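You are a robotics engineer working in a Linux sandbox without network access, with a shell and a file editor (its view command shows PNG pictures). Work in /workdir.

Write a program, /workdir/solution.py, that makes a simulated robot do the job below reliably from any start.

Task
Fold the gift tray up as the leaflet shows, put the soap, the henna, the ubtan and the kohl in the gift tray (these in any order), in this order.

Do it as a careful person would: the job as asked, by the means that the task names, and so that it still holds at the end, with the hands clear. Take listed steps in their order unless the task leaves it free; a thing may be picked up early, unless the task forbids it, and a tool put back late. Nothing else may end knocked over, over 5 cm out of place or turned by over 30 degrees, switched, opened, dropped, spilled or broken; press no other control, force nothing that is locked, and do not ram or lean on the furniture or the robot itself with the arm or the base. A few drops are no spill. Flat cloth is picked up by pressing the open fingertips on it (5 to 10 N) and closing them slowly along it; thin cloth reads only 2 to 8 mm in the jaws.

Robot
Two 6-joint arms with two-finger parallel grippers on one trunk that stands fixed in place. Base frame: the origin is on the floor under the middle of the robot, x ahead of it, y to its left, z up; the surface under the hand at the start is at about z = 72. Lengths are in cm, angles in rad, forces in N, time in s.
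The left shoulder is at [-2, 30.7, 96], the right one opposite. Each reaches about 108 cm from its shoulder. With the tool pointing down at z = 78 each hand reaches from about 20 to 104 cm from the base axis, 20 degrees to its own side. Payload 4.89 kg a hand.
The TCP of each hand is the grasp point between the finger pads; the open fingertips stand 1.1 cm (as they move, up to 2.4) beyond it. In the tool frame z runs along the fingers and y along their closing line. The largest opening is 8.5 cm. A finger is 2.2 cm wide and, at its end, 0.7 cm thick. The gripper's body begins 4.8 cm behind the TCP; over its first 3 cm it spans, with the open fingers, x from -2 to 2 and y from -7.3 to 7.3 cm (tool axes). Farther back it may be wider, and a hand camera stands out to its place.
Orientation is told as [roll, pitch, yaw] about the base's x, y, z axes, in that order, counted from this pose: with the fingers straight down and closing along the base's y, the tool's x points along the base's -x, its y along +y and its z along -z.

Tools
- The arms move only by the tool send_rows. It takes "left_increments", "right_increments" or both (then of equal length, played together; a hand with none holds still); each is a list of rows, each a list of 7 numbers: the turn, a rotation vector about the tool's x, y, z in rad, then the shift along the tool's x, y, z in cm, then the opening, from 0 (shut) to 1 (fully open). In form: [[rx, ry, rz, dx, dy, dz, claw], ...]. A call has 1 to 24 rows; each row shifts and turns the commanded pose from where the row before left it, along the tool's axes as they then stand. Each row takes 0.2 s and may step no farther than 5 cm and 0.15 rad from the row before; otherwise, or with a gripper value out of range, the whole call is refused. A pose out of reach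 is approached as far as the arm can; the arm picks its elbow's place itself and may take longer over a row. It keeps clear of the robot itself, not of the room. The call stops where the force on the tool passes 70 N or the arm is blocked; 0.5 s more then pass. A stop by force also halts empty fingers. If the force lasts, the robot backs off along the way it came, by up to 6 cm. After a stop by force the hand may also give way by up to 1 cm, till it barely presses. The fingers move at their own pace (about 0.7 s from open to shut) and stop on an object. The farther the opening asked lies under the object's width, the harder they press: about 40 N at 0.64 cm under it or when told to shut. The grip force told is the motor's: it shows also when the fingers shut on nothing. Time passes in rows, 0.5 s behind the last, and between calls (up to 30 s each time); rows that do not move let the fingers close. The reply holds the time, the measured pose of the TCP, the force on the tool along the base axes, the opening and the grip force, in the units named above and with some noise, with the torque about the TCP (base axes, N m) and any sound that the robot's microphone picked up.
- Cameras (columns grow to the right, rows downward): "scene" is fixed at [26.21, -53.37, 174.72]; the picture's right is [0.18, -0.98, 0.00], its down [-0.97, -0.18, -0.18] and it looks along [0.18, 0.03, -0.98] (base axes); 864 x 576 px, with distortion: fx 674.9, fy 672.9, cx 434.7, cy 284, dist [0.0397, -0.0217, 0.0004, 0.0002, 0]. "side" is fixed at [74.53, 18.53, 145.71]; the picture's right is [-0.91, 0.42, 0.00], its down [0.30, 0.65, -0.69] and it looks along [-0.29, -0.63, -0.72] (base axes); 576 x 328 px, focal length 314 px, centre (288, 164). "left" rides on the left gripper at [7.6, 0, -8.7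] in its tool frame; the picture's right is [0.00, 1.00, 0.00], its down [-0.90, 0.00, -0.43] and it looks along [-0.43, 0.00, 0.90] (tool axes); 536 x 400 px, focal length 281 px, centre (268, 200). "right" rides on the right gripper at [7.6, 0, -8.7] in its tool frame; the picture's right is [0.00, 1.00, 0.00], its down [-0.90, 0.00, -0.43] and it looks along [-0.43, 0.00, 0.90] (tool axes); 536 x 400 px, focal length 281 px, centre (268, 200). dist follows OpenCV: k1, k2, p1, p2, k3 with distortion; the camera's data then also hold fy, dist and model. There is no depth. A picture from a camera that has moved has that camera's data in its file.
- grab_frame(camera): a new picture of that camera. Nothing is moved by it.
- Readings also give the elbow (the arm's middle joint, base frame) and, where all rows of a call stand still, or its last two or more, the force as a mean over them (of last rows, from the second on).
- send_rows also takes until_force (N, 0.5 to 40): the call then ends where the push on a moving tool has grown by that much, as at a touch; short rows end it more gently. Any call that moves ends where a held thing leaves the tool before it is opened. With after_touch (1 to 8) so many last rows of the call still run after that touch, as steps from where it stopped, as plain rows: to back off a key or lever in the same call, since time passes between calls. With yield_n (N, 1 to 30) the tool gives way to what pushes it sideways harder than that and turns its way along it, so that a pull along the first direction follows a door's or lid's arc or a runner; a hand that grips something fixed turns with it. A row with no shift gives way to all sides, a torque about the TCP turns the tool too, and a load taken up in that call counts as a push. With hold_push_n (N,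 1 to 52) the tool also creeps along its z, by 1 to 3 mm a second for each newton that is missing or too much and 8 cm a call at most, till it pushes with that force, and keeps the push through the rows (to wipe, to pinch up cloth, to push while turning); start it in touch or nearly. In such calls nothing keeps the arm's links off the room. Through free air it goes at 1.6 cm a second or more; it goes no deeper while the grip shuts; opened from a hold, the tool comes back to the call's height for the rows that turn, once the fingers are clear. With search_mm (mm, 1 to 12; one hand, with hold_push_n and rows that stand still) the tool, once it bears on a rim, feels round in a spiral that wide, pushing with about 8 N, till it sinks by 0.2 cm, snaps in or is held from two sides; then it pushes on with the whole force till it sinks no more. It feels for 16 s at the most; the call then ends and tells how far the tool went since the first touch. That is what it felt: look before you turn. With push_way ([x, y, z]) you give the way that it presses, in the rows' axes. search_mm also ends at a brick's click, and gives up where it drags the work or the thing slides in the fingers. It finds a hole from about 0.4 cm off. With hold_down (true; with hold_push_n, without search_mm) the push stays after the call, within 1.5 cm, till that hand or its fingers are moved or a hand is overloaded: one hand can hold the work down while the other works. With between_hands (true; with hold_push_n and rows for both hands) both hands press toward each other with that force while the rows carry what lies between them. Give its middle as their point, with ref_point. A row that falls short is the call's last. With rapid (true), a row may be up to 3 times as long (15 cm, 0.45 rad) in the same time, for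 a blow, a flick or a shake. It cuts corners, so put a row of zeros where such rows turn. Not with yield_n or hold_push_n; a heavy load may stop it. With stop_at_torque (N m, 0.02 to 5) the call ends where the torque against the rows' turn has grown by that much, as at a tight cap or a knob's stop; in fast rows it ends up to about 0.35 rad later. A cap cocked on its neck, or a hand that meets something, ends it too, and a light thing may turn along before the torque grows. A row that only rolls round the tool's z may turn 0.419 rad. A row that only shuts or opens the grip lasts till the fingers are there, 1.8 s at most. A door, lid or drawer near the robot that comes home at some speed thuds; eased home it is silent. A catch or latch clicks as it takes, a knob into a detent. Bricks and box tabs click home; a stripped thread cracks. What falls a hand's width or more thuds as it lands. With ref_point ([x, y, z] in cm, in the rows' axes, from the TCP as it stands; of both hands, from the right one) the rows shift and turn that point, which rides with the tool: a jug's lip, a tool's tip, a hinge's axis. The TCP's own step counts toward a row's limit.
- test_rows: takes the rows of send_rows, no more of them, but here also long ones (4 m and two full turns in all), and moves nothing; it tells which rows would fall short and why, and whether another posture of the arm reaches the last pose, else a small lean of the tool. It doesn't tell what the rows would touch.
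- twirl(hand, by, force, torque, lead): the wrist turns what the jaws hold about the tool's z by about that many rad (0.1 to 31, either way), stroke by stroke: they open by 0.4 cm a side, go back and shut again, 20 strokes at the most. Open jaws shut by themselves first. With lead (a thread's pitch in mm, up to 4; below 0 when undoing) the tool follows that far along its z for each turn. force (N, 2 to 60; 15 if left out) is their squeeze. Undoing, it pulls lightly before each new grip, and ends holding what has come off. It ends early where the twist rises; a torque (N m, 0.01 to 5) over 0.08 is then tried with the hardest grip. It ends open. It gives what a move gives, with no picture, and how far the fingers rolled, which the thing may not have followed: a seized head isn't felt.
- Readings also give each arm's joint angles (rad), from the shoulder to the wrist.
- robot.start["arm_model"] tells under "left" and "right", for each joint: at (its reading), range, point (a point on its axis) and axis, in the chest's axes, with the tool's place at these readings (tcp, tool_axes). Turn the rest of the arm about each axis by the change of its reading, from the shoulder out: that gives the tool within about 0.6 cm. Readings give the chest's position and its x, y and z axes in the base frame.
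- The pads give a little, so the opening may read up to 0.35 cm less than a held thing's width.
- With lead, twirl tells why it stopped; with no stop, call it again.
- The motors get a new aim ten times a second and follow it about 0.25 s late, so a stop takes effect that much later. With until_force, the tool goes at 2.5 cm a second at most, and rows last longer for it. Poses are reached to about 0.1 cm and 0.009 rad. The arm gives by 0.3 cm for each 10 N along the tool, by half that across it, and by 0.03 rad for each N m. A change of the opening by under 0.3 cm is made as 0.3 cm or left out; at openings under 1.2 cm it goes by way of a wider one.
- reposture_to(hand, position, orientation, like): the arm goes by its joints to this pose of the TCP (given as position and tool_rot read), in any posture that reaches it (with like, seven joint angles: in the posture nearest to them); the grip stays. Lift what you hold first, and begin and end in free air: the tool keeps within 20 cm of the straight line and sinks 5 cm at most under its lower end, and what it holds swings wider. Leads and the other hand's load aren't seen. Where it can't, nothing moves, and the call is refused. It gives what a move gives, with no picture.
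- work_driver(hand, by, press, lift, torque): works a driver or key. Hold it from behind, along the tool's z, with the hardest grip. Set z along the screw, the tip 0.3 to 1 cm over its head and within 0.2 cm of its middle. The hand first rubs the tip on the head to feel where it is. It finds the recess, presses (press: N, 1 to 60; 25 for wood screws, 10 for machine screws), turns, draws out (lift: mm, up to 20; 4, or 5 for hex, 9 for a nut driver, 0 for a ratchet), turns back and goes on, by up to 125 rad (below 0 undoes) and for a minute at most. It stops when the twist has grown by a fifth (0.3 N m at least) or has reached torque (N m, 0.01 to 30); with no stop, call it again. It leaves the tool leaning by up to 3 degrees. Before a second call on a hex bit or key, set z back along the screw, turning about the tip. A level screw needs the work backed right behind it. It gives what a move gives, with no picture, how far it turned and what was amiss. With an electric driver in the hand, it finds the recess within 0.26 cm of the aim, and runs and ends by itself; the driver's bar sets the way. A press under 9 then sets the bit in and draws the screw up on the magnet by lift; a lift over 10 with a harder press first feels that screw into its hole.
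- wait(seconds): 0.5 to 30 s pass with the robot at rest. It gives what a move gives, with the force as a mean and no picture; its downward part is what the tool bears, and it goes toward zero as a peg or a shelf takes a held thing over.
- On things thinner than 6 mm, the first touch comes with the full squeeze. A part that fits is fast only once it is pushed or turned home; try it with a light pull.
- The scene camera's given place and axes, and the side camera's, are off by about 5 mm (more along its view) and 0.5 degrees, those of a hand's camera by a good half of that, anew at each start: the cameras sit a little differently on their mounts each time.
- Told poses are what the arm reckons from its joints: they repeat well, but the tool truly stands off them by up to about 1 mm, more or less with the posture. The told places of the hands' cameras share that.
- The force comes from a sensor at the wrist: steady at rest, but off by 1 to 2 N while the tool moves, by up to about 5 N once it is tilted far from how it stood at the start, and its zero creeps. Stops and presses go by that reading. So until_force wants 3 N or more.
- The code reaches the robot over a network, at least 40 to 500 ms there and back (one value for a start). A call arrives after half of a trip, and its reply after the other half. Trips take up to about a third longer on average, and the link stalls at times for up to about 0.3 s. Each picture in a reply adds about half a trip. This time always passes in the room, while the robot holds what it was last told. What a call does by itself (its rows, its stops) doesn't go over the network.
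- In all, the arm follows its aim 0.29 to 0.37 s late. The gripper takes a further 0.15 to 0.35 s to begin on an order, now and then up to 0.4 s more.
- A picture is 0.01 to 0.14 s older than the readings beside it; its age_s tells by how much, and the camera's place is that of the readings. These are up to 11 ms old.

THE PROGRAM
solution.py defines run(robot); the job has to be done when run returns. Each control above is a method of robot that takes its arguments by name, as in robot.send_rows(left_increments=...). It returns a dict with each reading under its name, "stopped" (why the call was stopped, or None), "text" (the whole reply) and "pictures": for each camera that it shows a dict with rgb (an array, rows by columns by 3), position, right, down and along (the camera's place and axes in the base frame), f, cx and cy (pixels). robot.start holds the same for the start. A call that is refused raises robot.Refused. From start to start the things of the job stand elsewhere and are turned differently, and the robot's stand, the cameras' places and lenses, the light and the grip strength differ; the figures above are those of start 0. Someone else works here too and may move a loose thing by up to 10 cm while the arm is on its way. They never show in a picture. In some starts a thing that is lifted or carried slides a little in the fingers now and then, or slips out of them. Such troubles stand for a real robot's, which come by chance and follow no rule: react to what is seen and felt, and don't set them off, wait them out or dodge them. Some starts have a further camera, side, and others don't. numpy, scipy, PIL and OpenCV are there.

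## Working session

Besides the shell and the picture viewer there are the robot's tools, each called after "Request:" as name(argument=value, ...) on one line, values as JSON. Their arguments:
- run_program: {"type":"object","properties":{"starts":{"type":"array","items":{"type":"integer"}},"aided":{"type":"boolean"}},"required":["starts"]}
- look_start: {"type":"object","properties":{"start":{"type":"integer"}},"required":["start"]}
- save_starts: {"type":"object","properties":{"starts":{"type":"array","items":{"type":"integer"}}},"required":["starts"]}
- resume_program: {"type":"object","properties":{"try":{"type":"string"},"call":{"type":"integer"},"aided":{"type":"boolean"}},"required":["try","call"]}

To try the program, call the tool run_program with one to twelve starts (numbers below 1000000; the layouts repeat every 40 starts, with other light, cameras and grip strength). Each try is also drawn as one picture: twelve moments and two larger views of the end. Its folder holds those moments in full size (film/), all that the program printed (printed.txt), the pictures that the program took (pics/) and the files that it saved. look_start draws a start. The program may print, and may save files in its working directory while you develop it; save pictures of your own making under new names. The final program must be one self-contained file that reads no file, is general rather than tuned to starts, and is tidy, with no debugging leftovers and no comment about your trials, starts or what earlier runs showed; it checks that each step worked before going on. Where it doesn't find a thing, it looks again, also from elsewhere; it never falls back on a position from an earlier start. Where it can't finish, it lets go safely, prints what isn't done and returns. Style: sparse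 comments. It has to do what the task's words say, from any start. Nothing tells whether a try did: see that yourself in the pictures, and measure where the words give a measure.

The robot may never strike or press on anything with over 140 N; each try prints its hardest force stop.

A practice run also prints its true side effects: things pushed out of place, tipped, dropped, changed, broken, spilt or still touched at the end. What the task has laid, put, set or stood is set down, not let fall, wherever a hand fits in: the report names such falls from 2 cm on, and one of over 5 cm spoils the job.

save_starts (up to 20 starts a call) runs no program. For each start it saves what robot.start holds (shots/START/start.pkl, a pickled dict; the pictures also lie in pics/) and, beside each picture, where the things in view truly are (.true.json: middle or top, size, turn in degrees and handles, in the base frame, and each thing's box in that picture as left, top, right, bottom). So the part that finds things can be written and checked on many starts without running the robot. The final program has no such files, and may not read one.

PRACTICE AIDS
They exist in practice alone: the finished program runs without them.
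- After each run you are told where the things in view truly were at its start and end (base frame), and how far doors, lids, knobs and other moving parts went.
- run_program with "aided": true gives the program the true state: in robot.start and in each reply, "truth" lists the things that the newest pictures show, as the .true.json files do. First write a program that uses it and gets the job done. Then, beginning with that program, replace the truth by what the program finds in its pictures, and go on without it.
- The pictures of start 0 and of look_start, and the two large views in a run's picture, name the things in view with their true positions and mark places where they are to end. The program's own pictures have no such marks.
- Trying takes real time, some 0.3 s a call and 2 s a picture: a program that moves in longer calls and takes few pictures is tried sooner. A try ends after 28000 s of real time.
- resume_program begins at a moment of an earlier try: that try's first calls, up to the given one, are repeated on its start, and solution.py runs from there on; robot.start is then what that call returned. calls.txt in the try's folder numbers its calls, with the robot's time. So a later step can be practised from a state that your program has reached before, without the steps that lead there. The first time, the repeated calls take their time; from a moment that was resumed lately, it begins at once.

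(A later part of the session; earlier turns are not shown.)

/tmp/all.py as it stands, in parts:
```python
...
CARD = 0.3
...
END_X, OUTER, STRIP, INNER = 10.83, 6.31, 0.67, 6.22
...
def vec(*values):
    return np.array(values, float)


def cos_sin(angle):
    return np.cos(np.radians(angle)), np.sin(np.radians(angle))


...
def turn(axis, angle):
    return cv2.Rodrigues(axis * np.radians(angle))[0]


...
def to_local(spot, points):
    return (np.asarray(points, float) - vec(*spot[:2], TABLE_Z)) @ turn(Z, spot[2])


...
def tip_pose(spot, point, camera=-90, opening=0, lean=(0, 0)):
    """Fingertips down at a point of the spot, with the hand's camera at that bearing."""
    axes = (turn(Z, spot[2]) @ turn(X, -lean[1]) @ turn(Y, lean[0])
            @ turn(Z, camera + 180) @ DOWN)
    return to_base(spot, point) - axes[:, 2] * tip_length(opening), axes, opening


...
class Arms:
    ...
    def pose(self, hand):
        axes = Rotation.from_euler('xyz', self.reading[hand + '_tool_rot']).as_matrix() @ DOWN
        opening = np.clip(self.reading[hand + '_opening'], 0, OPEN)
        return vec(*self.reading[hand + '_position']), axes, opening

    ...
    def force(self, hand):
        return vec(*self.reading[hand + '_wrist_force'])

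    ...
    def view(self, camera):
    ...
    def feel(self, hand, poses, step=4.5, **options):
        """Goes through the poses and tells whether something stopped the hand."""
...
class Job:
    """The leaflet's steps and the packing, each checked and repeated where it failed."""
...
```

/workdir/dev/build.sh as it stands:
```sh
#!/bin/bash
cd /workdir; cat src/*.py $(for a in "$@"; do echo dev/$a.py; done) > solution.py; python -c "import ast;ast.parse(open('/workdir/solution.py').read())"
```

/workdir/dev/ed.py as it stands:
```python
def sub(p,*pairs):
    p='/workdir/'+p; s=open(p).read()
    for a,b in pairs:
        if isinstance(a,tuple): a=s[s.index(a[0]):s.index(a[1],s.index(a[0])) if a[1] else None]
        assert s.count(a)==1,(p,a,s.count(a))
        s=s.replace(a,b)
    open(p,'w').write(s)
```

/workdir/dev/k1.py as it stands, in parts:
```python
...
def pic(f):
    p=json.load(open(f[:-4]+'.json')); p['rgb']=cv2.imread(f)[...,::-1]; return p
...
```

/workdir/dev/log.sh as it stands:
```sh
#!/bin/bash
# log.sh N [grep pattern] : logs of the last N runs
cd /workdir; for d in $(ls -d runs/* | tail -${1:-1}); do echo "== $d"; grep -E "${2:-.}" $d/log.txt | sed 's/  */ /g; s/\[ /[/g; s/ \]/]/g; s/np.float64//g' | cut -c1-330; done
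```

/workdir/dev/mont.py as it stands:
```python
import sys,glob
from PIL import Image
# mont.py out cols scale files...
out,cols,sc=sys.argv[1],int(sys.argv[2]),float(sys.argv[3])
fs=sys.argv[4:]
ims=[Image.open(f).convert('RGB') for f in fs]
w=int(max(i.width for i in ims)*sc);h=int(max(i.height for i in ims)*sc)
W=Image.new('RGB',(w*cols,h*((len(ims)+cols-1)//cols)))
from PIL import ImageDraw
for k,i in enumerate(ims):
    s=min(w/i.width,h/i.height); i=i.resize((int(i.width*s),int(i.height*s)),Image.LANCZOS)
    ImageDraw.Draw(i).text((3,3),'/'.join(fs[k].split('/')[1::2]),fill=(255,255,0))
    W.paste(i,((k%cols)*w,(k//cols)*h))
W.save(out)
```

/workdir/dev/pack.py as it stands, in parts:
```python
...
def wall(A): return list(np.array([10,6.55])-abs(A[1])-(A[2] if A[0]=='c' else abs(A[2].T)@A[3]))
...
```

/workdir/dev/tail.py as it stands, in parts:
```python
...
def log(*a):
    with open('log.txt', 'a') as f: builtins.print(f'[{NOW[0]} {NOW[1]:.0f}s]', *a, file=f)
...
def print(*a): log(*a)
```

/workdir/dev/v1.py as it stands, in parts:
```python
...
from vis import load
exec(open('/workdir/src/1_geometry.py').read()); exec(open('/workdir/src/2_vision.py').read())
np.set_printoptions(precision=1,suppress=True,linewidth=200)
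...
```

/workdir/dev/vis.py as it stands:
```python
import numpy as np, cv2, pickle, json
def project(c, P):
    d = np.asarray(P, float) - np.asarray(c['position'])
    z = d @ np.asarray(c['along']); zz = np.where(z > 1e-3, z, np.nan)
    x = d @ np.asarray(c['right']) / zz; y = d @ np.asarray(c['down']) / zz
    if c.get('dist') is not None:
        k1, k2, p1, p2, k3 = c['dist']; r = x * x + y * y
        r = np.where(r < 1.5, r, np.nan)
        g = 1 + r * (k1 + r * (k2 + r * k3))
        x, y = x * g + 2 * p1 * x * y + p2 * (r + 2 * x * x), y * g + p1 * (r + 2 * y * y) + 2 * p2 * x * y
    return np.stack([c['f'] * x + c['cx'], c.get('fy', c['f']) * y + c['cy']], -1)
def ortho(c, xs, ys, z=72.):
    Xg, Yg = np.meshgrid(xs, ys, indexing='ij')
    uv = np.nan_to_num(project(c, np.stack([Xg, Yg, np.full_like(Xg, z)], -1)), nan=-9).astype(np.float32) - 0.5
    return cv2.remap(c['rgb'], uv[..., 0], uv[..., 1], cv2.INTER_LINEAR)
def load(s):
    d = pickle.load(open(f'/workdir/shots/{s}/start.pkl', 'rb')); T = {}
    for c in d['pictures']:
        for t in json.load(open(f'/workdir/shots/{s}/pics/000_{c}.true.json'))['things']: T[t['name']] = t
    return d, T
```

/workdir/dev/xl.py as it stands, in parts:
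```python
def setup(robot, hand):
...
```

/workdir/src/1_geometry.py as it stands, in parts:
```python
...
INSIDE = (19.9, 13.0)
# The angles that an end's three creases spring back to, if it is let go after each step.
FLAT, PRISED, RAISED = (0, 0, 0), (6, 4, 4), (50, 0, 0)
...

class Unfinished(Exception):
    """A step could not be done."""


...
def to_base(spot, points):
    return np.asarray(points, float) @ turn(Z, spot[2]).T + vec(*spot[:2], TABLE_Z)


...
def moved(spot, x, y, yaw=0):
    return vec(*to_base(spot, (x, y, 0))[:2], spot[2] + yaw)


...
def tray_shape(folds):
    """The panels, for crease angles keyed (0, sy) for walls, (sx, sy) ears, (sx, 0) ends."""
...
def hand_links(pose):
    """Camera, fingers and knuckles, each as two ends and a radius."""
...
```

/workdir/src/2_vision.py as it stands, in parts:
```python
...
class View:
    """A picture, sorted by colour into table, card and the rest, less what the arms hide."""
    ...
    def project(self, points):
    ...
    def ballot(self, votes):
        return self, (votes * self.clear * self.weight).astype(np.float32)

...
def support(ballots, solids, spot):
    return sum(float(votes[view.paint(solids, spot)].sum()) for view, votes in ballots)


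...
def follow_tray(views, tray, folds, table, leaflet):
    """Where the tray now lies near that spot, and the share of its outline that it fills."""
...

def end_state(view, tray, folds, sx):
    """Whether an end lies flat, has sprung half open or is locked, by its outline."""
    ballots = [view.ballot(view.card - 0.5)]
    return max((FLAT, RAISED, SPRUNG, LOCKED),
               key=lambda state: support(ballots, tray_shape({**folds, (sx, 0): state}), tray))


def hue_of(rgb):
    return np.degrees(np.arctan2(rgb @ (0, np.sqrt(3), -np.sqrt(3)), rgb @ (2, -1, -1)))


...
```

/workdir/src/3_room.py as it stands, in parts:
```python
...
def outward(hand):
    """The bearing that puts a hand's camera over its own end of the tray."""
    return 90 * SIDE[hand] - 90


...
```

```bash
cd /workdir; cat > dev/x3.py <<'E'

def real_run(robot):
    hand = 'left'; k = -1
    job = Job(robot); arms, room = job.arms, job.room
    tray = room.tray = vec(48.6, -35.0, -70)
    crease = to_local(tray, arms.tip(hand)) - vec(-15.2, 0, 0.3) + (0.04, 0, 0.03)
    def tip(u, z): return tip_pose(tray, crease + (k * u, 0, z), outward(hand))
    arms.aim[hand] = tip(15.2, 0.3)
    def upright(a):
        radius = np.interp(a, (0, 30, 60, 90), (12.5, 12, 11.2, 10.6))
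        c, s = cos_sin(a)
        return tip(1.1 + radius * c + CARD / 2 * s, radius * s + CARD / 2 * (1 - c))
    A = np.linspace(1, 90, 21)
    for part in (A[:2], A[2:3], A[3:4], A[4:6]):
        arms.feel(hand, [upright(a) for a in part])
        T = turn(Z, -70)
        log(part, to_local(tray, arms.tip(hand)), arms.force(hand) @ T, 'holder', arms.force('right') @ T, to_local(tray, arms.tip('right')), arms.reading['stopped'])
    log(arms.reading['text'][:1500])
E
dev/build.sh tail xl x3
```

```text
(no output)
```

Request:
resume_program(try="047_start63", call=172, aided=true)

```text
start 63: the program ran to its end; ended at 510 s after 4 calls; force stops 0; side effects: gift tray is still touched; gift tray left inner is still touched; picture: runs/050_start63/film.png
truly, at the start (base frame, cm): gift tray middle [47.3, -51.3, 72.1], turned -70.0 degrees; soap middle [54.4, -17.4, 73.3], turned 23.0 degrees; gift tray inside top [47.7, -51.2, 72.3], turned -70.0 degrees; henna middle [50.9, -85.7, 73.1], turned -18.0 degrees; ubtan middle [68.3, -14.0, 73.5], turned 177.0 degrees; kohl middle [40.4, -80.9, 73.1], turned -52.0 degrees; gift tray right front ear middle [42.7, -67.3, 72.1], turned to 0.0 degrees (shut 90.0, open 0.0)
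truly, at the end (base frame, cm): gift tray middle [48.6, -35.0, 72.1], turned -70.0 degrees; soap middle [79.4, -8.7, 73.3], turned 0.0 degrees; gift tray inside top [49.0, -34.8, 72.3], turned -70.0 degrees; henna middle [50.9, -85.7, 73.1], turned -18.0 degrees; ubtan middle [68.3, -14.0, 73.5], turned 177.0 degrees; kohl middle [40.4, -80.9, 73.1], turned -52.0 degrees; gift tray left inner wall middle [41.9, -16.3, 75.5], turned to 12.9 degrees (shut 90.0, open 0.0); gift tray right front ear middle [48.3, -46.5, 75.6], turned to 84.8 degrees (shut 90.0, open 0.0); gift tray right back ear middle [56.3, -43.7, 75.7], turned to 83.3 degrees (shut 90.0, open 0.0); gift tray front wall middle [41.9, -37.4, 75.3], turned to 81.0 degrees (shut 90.0, open 0.0); gift tray left wall top middle [42.7, -18.6, 73.2], turned to 24.0 degrees (shut 90.0, open 0.0); gift tray back wall middle [55.4, -32.5, 75.3], turned to 79.9 degrees (shut 90.0, open 0.0); gift tray right outer wall middle [53.4, -48.2, 72.2], turned to 0.0 degrees (shut 90.0, open 0.0); gift tray left outer wall middle [43.9, -21.8, 72.6], turned to 7.7 degrees (shut 90.0, open 0.0); gift tray right wall top middle [54.6, -51.4, 72.2], turned to -0.0 degrees (shut 90.0, open 0.0); gift tray left back ear middle [49.0, -23.3, 75.6], turned to 83.0 degrees (shut 90.0, open 0.0)
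truly, parts that move: gift tray right front ear turns from 90 (shut) to 0 (open) degrees: 0 at the start, 0 to 84.8 on the way, 84.8 at the end; gift tray left inner wall turns from 90 (shut) to 0 (open) degrees: 0.7 at the start, 0.7 to 12.9 on the way, 12.9 at the end; gift tray right back ear turns from 90 (shut) to 0 (open) degrees: 83.3 at the start, 83.3 to 83.3 on the way, 83.3 at the end; gift tray front wall turns from 90 (shut) to 0 (open) degrees: 81 at the start, 81 to 81 on the way, 81 at the end; gift tray back wall turns from 90 (shut) to 0 (open) degrees: 79.9 at the start, 79.9 to 79.9 on the way, 79.9 at the end; gift tray left wall top turns from 90 (shut) to 0 (open) degrees: 7.5 at the start, 7.5 to 24 on the way, 24 at the end; gift tray right outer wall turns from 90 (shut) to 0 (open) degrees: 0 at the start, 0 to 0 on the way, 0 at the end; gift tray left outer wall turns from 90 (shut) to 0 (open) degrees: 0.1 at the start, -0 to 7.7 on the way, 7.7 at the end
```

```bash
cd /workdir; dev/log.sh 1 | head -8
```

```text
== runs/050_start63
[1 506s] [1. 5.45] [-24.76 0.1 1.05] [-16.27 -1.42 3.7] holder [0.76 0.04 44.2] [3.78 -0.17 0.44] None
[2 507s] [9.9] [-24.44 0.09 1.96] [-10.48 -1.61 2.6] holder [0.87 -0.53 45.] [3.79 -0.16 0.44] None
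[3 509s] [14.35] [-24.02 0.07 2.9] [-5.14 -0.68 0.9] holder [0.63 -0.02 45.2] [3.79 -0.16 0.44] None
[4 510s] [18.8 23.25] [-23.2 0.09 4.68] [-3.43 -0.35 1.2] holder [0.66 -0.24 45.3] [3.79 -0.16 0.44] None
[4 510s] t: 510.0
left_position: [40.75, -13.18, 79.1]
left_tool_rot: [0.002, 0.005, -1.225]
```

```bash
cd /workdir; cat > dev/x3.py <<'E'

def real_run(robot):
    hand = 'right'; k = 1
    job, arms, room, show = setup(robot, hand)
    tray = room.tray; T = turn(Z, tray[2])
    show('start', 'right', 'left', 'side'); log('holder', to_local(tray, arms.tip('left')), arms.force('left') @ T)
    crease = to_local(tray, arms.tip('left')) * (1, 1, 0) + (4.02 + END_X - 0.16, 0, -0.11)
    def jaws(outer, z, opening): return tip_pose(tray, crease + (k * (outer - opening / 2), 0, z), -90, opening)
    arms.aim[hand] = (jaws(0.9, 6, 5.4)[0], arms.pose(hand)[1], 5.4)
    for stop in ((0.3, 5.5, 5), (0.2, 4.5, 4.4), (0.2, 3.2, 3.8), (0.2, 2, 3.3)):
        r = arms.feel(hand, [jaws(*stop)] * 5); log(arms.reading['stopped'], 'holder', to_local(tray, arms.tip('left')), arms.force('left') @ T, 'torque', vec(*arms.reading['right_torque']) @ T)
        show(stop, 'right', 'left')
        if r: break
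E
dev/build.sh tail xl x3
```

```text
(no output)
```

Request:
resume_program(try="047_start46", call=197, aided=true)

```text
start 46: the program ran to its end; ended at 533 s after 19 calls; force stops 0; side effects: gift tray is still touched; gift tray right side is still touched; gift tray right inner is still touched; picture: runs/051_start46/film.png
truly, at the start (base frame, cm): gift tray middle [81.3, -29.3, 72.1], turned -45.0 degrees; soap middle [48.3, 8.2, 73.3], turned -157.0 degrees; gift tray inside top [81.5, -29.0, 72.3], turned -45.0 degrees; henna middle [103.9, -52.1, 73.1], turned 13.0 degrees; ubtan middle [58.1, -0.8, 73.5], turned -88.0 degrees; kohl middle [110.6, -33.7, 73.1], turned 8.0 degrees; gift tray left front ear middle [64.9, -26.6, 72.1], turned to 0.0 degrees (shut 90.0, open 0.0); gift tray front wall middle [74.3, -36.2, 72.1], turned to 0.0 degrees (shut 90.0, open 0.0); gift tray left inner wall middle [66.4, -14.5, 72.1], turned to 0.0 degrees (shut 90.0, open 0.0); gift tray left outer wall middle [71.3, -19.4, 72.1], turned to 0.0 degrees (shut 90.0, open 0.0); gift tray left wall top middle [68.9, -16.9, 72.1], turned to 0.0 degrees (shut 90.0, open 0.0); gift tray right front ear middle [84.0, -45.6, 72.1], turned to 0.0 degrees (shut 90.0, open 0.0)
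truly, at the end (base frame, cm): gift tray middle [71.1, -24.6, 72.1], turned -37.0 degrees; soap middle [48.3, 8.2, 73.3], turned -157.0 degrees; gift tray inside top [71.3, -24.3, 72.3], turned -37.0 degrees; henna middle [103.9, -52.1, 73.1], turned 13.0 degrees; kohl middle [110.6, -33.7, 73.1], turned 8.0 degrees; gift tray right inner wall middle [77.9, -29.7, 75.6], turned to 50.1 degrees (shut 90.0, open 0.0); gift tray right outer wall middle [79.7, -31.1, 75.3], turned to 90.4 degrees (shut 90.0, open 0.0); gift tray right wall top middle [79.4, -30.9, 78.4], turned to 99.4 degrees (shut 90.0, open 0.0); gift tray right front ear middle [77.2, -33.9, 75.3], turned to 90.0 degrees (shut 90.0, open 0.0); gift tray left inner wall middle [63.0, -18.5, 75.3], turned to 86.6 degrees (shut 90.0, open 0.0); gift tray left outer wall middle [62.4, -18.0, 75.3], turned to 89.6 degrees (shut 90.0, open 0.0); gift tray left wall top middle [62.7, -18.2, 78.4], turned to 92.8 degrees (shut 90.0, open 0.0); gift tray front wall middle [67.0, -30.0, 75.3], turned to 87.9 degrees (shut 90.0, open 0.0); gift tray back wall middle [75.2, -19.2, 75.3], turned to 87.9 degrees (shut 90.0, open 0.0); leaflet middle [101.6, -5.8, 85.3], turned -48.0 degrees
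truly, parts that move: gift tray left front ear turns from 90 (shut) to 0 (open) degrees: 0 at the start, -18.4 to 144.1 on the way, 89.6 at the end; gift tray front wall turns from 90 (shut) to 0 (open) degrees: 0 at the start, 0 to 143 on the way, 87.9 at the end; gift tray left inner wall turns from 90 (shut) to 0 (open) degrees: 0 at the start, 0 to 110.7 on the way, 86.6 at the end; gift tray left outer wall turns from 90 (shut) to 0 (open) degrees: 0 at the start, 0 to 90.6 on the way, 89.6 at the end; gift tray left wall top turns from 90 (shut) to 0 (open) degrees: 0 at the start, 0 to 93.9 on the way, 92.8 at the end; gift tray right front ear turns from 90 (shut) to 0 (open) degrees: 0 at the start, -18.4 to 141.6 on the way, 90 at the end; gift tray back wall turns from 90 (shut) to 0 (open) degrees: 0 at the start, 0 to 142 on the way, 87.9 at the end; gift tray right outer wall turns from 90 (shut) to 0 (open) degrees: 0 at the start, 0 to 90.4 on the way, 90.4 at the end
```

```bash
cd /workdir; dev/log.sh 1; ls runs/051_start46/pics | grep png | tr '\n' ' '
```

```text
== runs/051_start46
[5 522s] start tip [9.02 0.07 6.35] F [0.9 0.8 7.8] w 5.51 2.0 | rbe=89 rfe=89 riw=9 row=80 rwt=93
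[5 522s] holder [-4.17 -0.03 0.44] [-0.84 -0.88 46.5]
[6 525s] None holder [-4.17 -0.03 0.44] [-0.72 -0.54 46.4] torque [-0.01 -0.25 -0.03]
[8 525s] (0.3, 5.5, 5) tip [8.77 0.03 6.13] F [2.9 -1. 11.7] w 5.12 4.3 | rbe=90 rfe=90 riw=6 row=90 rwt=90
[10 528s] None holder [-4.17 -0.03 0.44] [-1.16 -0.62 46.5] torque [0.02 -0.03 0.04]
[12 528s] (0.2, 4.5, 4.4) tip [8.71 -0.02 4.52] F [3.2 2.2 4.] w 4.47 1.5 | rbe=90 rfe=90 riw=16 row=90 rwt=100
[13 530s] None holder [-4.17 -0.03 0.44] [-1.4 -0.8 46.7] torque [-0.06 -0.18 0.03]
[15 530s] (0.2, 3.2, 3.8) tip [9.04 -0.03 3.32] F [3.3 0.3 6.3] w 3.77 3.3 | rfe=90 riw=36 row=90 rwt=100
[17 533s] None holder [-4.17 -0.03 0.44] [-1.78 -0.96 47.] torque [-0.05 -0.21 0.02]
[19 533s] (0.2, 2, 3.3) tip [9.27 -0.04 2.17] F [5.2 0.6 3.7] w 3.33 4.6 | rfe=90 riw=50 row=90 rwt=99
[19 533s] END
241_right.png 242_scene.png 243_right.png 244_left.png 245_side.png 247_right.png 248_left.png 251_right.png 252_left.png 254_right.png 255_left.png 258_right.png 259_left.png 
```

```bash
cd /workdir; P=runs/051_start46/pics; python dev/mont.py /tmp/m.png 2 1 $P/243_right.png $P/247_right.png $P/251_right.png runs/047_start46/pics/249_right.png; for r in runs/04[5-7]*; do grep -E "close_end 14(6[0-9]|5[89])|close_end" $r/moves.txt | awk '{print}' | sed 's/  */ /g; s/\[ /[/g; s/ \]/]/g' | grep -E "w 5\.[3-6]" | sed 's/.*tip//; s/oF.*//' | tr '\n' '|'; echo; done | grep . | head -24
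```

```text
 [8.81 0.05 6.07] F [-0.5 2.1 3.5] w 5.4 0.8 | [-8.87 -0.01 6.] F [0.9 1.1 1.5] w 5.45 0.4 |
 [9.01 -0.04 6.04] F [-0.5 0.8 3.4] w 5.41 1.4 | [-8.85 0. 6.14] F [0.1 0.6 3.6] w 5.47 2.1 |
 [8.86 -0.07 6.05] F [-2.4 -0.7 3.1] w 5.52 1.6 | [-8.89 0.15 6.3] F [-0.3 -1.6 7.5] w 5.47 1.2 |
 [8.95 0.06 6.19] F [-0.3 -0. 2.6] w 5.48 0.9 | [-8.95 0.06 6.06] F [-0.8 -0.8 1.4] w 5.48 0.1 |
 [8.85 0. 6.21] F [-1.5 0.2 3.6] w 5.47 1.6 | [-9.07 0.05 6.] F [0.2 -1.4 1.5] w 5.45 0.3 |
 [-8.47 0.01 6.29] F [0.9 0.7 3.6] w 5.5 1.8 | [8.86 -0.02 5.98] F [0.6 -1.7 1.3] w 5.44 0.1 |
 [-8.73 0.04 6.11] F [2.7 0.5 2.8] w 5.51 1.6 | [9.02 0. 6.13] F [0.3 0.5 3.8] w 5.51 1.8 |
 [8.78 0.11 6.27] F [-1.5 1.4 3.5] w 5.48 1.3 | [-8.82 -0.02 6.31] F [-0.9 -1.5 6.4] w 5.51 1.2 |
 [-8.94 -0. 6.18] F [0.7 -2.2 3.1] w 5.49 1.1 | [8.93 0.08 6.36] F [0.9 0.8 7.8] w 5.51 1.9 | [9.13 0.02 6.01] F [-1. 0.2 1.6] w 5.41 0.5 | [8.39 -0.05 6.53] F [0.3 0.3 3.7] w 5.43 1.1 | [8.28 -0.01 6.37] F [-0.9 1. 1.] w 5.43 0.3 | [8.36 -0.01 6.54] F [-0.1 2.3 3.6] w 5.41 1.0 | [8.27 -0.05 6.43] F [-1. 0.5 1.5] w 5.41 0.0 |
 [-8.62 0.06 6.16] F [1.6 -1.1 3.1] w 5.47 1.1 | [8.94 0.05 6.19] F [0.8 -0. 7.6] w 5.47 1.9 |
 [8.91 0.1 6.24] F [-1.8 1.5 3.9] w 5.53 1.9 | [-8.88 0.05 6.04] F [-0.5 -0. 1.4] w 5.4 0.3 |
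 [9. -0.03 6.16] F [-2.1 -0. 4.3] w 5.51 3.2 | [-8.76 0. 6.07] F [0.6 -0.4 1.8] w 5.41 0.1 |
 [-8.74 -0.03 6.32] F [0.8 1.5 3.8] w 5.51 1.8 | [9.01 0.02 6.] F [-0.4 0.1 1.4] w 5.41 0.5 |
 [8.86 -0.1 6.13] F [-1.6 -0.9 3.7] w 5.48 2.1 | [-8.77 0.03 6.14] F [0.3 -0.4 2.3] w 5.52 1.9 |
 [-8.96 -0.02 6.19] F [1.1 -0.1 3.2] w 5.47 0.6 | [9.03 -0.04 6.07] F [0.4 0.3 1.4] w 5.32 0.1 |
 [8.87 -0.01 6.12] F [-2.3 1.4 3.3] w 5.52 1.1 | [-8.79 0.06 6.11] F [0.5 -0.4 1.7] w 5.43 1.4 |
 [8.91 -0.08 6.1] F [-1.8 -1. 3.5] w 5.49 0.8 | [-8.86 -0. 6.17] F [-0.9 -1.5 3.6] w 5.52 2.2 |
 [8.84 0.13 6.12] F [-1.8 1. 2.9] w 5.48 1.8 | [-8.87 0.06 6.18] F [-0.9 0.5 4.6] w 5.41 1.8 |
```

View /tmp/m.png

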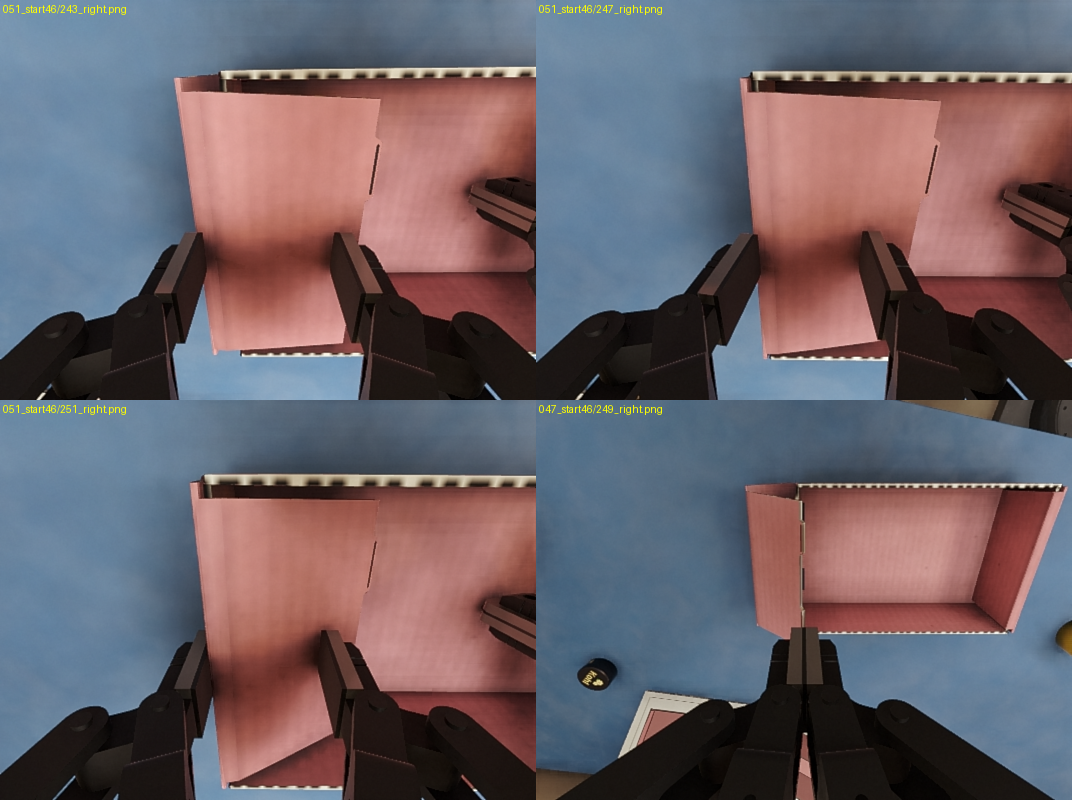

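```bash
cd /workdir
cat dev/k1.py | head -30; ls runs/047_start46/pics | grep -E '^(2[4-9]|3).*png' | tr '\n' ' '; ls runs/041_start13/pics | grep -E '^2[2-9].*png' | tr '\n' ' '; grep " end " runs/041_start1[34]/log.txt | cut -c1-200
```

```text
import sys,json,glob; sys.path.insert(0,'/workdir/dev')
from v1 import *
np.set_printoptions(precision=2)
def pic(f):
    p=json.load(open(f[:-4]+'.json')); p['rgb']=cv2.imread(f)[...,::-1]; return p
if __name__=='__main__':
  ims=[]
  for f,pts in (('17/pics/131_left',[(230,130),(380,130),(470,200),(200,30)]),('11/pics/171_left',[(260,130),(30,130),(400,300),(200,30)]),('5/pics/251_left',[(230,140),(380,130),(470,200),(200,220)]),('0/pics/380_left',[(160,150),(270,185),(470,200),(400,100)])):
    v=View(pic(f'runs/044_start{f}.png'),[(vec(0,0,0),vec(0,0,1),1)])
    print(f)
    for x,y in pts: s=np.s_[y-4:y+4,x-4:x+4]; r,g,b=np.log(v.rgb[s].mean((0,1))+12); print('  ',v.rgb[s].mean((0,1)).round(),'abs',vec(r-b,g-(r+b)/2,r-g,g-b),'rel',vec(v.warm[s].mean(),v.green[s].mean(),v.light[s].mean()))
    ims.append(np.dstack([v.table*255,0*v.card,v.card*255]).astype(np.uint8)[::2,::2])
  cv2.imwrite('/tmp/f.png',np.hstack(ims))
245_right.png 246_scene.png 247_side.png 249_right.png 255_right.png 266_right.png 275_right.png 284_right.png 292_right.png 301_right.png 310_right.png 222_right.png 223_scene.png 224_side.png 227_left.png 235_left.png 261_left.png 275_left.png 289_left.png runs/041_start13/log.txt:[168 440s] end right True bw=88 fw=88 lbe=82 lfe=83 rfe=90 riw=89 row=90 rwt=91
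runs/041_start13/log.txt:[220 581s] end left False bw=88 fw=88 lbe=86 lfe=86 liw=51 low=50 rfe=90 riw=85 row=90 rwt=95
runs/041_start13/log.txt:[233 618s] end left False bw=88 fw=88 lbe=86 lfe=86 liw=44 low=50 rfe=90 riw=84 row=90 rwt=95
runs/041_start13/log.txt:[246 655s] end left False bw=88 fw=88 lbe=86 lfe=86 liw=45 low=50 rfe=90 riw=84 row=89 rwt=95
runs/041_start13/log.txt:[259 691s] end left False bw=88 fw=88 lbe=86 lfe=86 liw=43 low=50 rfe=90 riw=84 row=89 rwt=95
runs/041_start13/log.txt:[273 727s] end left False bw=88 fw=88 lbe=86 lfe=86 liw=46 low=50 rfe=90 riw=84 row=89 rwt=95
runs/041_start13/log.txt:[273 727s] Not done: an end wall is not locked
runs/041_start14/log.txt:[163 415s] end right False bw=84 fw=84 lbe=84 lfe=83 rbe=83 rfe=86 riw=64
runs/041_start14/log.txt:[275 725s] end right False bw=85 fw=85 lbe=84 lfe=83 rbe=96 rfe=95 riw=7
runs/041_start14/log.txt:[331 932s] end right False bw=85 fw=85 lbe=84 lfe=83 rbe=97 rfe=100 riw=7
runs/041_start14/log.txt:[331 932s] Not done: an end wall is not locked
```

```bash
cd /workdir; cp -r src src_047; python - <<'E'
import sys; sys.path.insert(0,'dev')
from ed import sub
sub('src/1_geometry.py',
(("# The angles that an end's", "\n\nclass Unfinished"), """# The angles of an end's three creases.
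FLAT, LOCKED = (0, 0, 0), (90, 90, 90)
"""))
sub('src/2_vision.py',
(("def end_state(", "def hue_of"), '''def fold_state(views, tray, folds, crease):
    """Roughly how far a long wall or an end is folded, by its outline."""
    ballots = [view.ballot(view.card - 0.5) for view in views]
    ends = [(outer, bend, bend) for outer in range(0, 63, 9) for bend in range(0, 71, 7)]
    return max(range(0, 91, 7) if crease[1] else ends + [LOCKED],
               key=lambda state: support(ballots, tray_shape({**folds, crease: state}), tray))


'''))
E
cat dev/v1.py | head -5
cat > dev/k3.py <<'E'
import sys; sys.path.insert(0,'/workdir/dev')
from k1 import *
import time
def own(p):
    R=np.column_stack([p['right'],p['down'],p['along']]); C=np.column_stack([(0,1,0),(-0.903,0,-0.43),(-0.43,0,0.903)])
    ax=R@C.T; return hand_links((vec(*p['position'])-ax@(7.6,0,-8.7),ax,0))
ims=[]
for run,k,ns in (('047_start46',1,(214,249,255,266,284,292)),('041_start13',-1,(227,261,275))):
  for n in ns:
    p=pic(f'runs/{run}/pics/{n}_{"right" if k>0 else "left"}.png'); v=View(p,own(p))
    yaw=np.degrees(np.arctan2(-p['right'][1],-p['right'][0])); tray=moved(vec(*p['position'][:2],yaw),-10*k,8.6)
    if run[-2:]=='46': tray=vec(70.8,-24.4,-37.3)
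    folds={(0,-1):88,(0,1):88,(1,1):85,(1,-1):85,(-1,1):85,(-1,-1):85,(-k,0):LOCKED,(k,0):FLAT}
    out=[];t=time.time()
    for _ in range(3):
        folds[k,0]=fold_state([v],tray,folds,(k,0)); tray,sh=follow_tray([v],tray,folds,tray,None); out.append((folds[k,0],tray.round(1).tolist()))
    print(run,n,out,round(sh,2),round(time.time()-t,1))
    im=np.ascontiguousarray(p['rgb'][...,::-1])
    for s in tray_shape(folds)[-3:]: cv2.polylines(im,[cv2.convexHull(v.project(to_base(tray,s)).astype(np.int32))],True,(0,255,0))
    ims.append(cv2.resize(im,None,fx=.6,fy=.6))
cv2.imwrite('/tmp/f.png',np.vstack([np.hstack(ims[i:i+3]) for i in (0,3,6)]))
E
python dev/k3.py
```

```text
import sys,time; sys.path.insert(0,'/workdir/dev')
from vis import load
exec(open('/workdir/src/1_geometry.py').read()); exec(open('/workdir/src/2_vision.py').read())
np.set_printoptions(precision=1,suppress=True,linewidth=200)
def links_of(d):
047_start46 214 [((0, 7, 7), [70.5, -24.4, -37.9]), ((9, 0, 0), [70.4, -24.4, -37.9]), ((9, 0, 0), [70.4, -24.4, -37.9])] 0.96 0.3
047_start46 249 [((45, 56, 56), [70.2, -24.2, -37.8]), ((36, 56, 56), [70.1, -24.1, -37.3]), ((36, 56, 56), [70.1, -24.1, -37.3])] 0.95 0.3
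047_start46 255 [((45, 56, 56), [70.5, -24.5, -37.5]), ((45, 56, 56), [70.5, -24.5, -37.5]), ((45, 56, 56), [70.5, -24.5, -37.5])] 0.72 0.4
047_start46 266 [((0, 70, 70), [70.6, -24.6, -37.7]), ((0, 70, 70), [70.6, -24.6, -37.7]), ((0, 70, 70), [70.6, -24.6, -37.7])] 0.74 0.3
047_start46 284 [((27, 70, 70), [70.9, -24.5, -38.6]), ((27, 70, 70), [70.9, -24.5, -38.6]), ((27, 70, 70), [70.9, -24.5, -38.6])] 0.71 0.3
047_start46 292 [((27, 42, 42), [70.8, -24.5, -37.7]), ((27, 42, 42), [70.8, -24.5, -37.7]), ((27, 42, 42), [70.8, -24.5, -37.7])] 0.7 0.3
041_start13 227 [((18, 0, 0), [59.6, -19.5, -50.9]), ((9, 0, 0), [59.7, -19.5, -51.2]), ((0, 7, 7), [59.7, -19.5, -51.3])] 0.96 0.4
041_start13 261 [((27, 56, 56), [60.4, -20.4, -51.9]), ((27, 56, 56), [60.4, -20.4, -51.9]), ((27, 56, 56), [60.4, -20.4, -51.9])] 0.77 0.3
041_start13 275 [((18, 42, 42), [60.8, -21.0, -51.6]), ((18, 42, 42), [60.8, -21.0, -51.6]), ((18, 42, 42), [60.8, -21.0, -51.6])] 0.74 0.3
```

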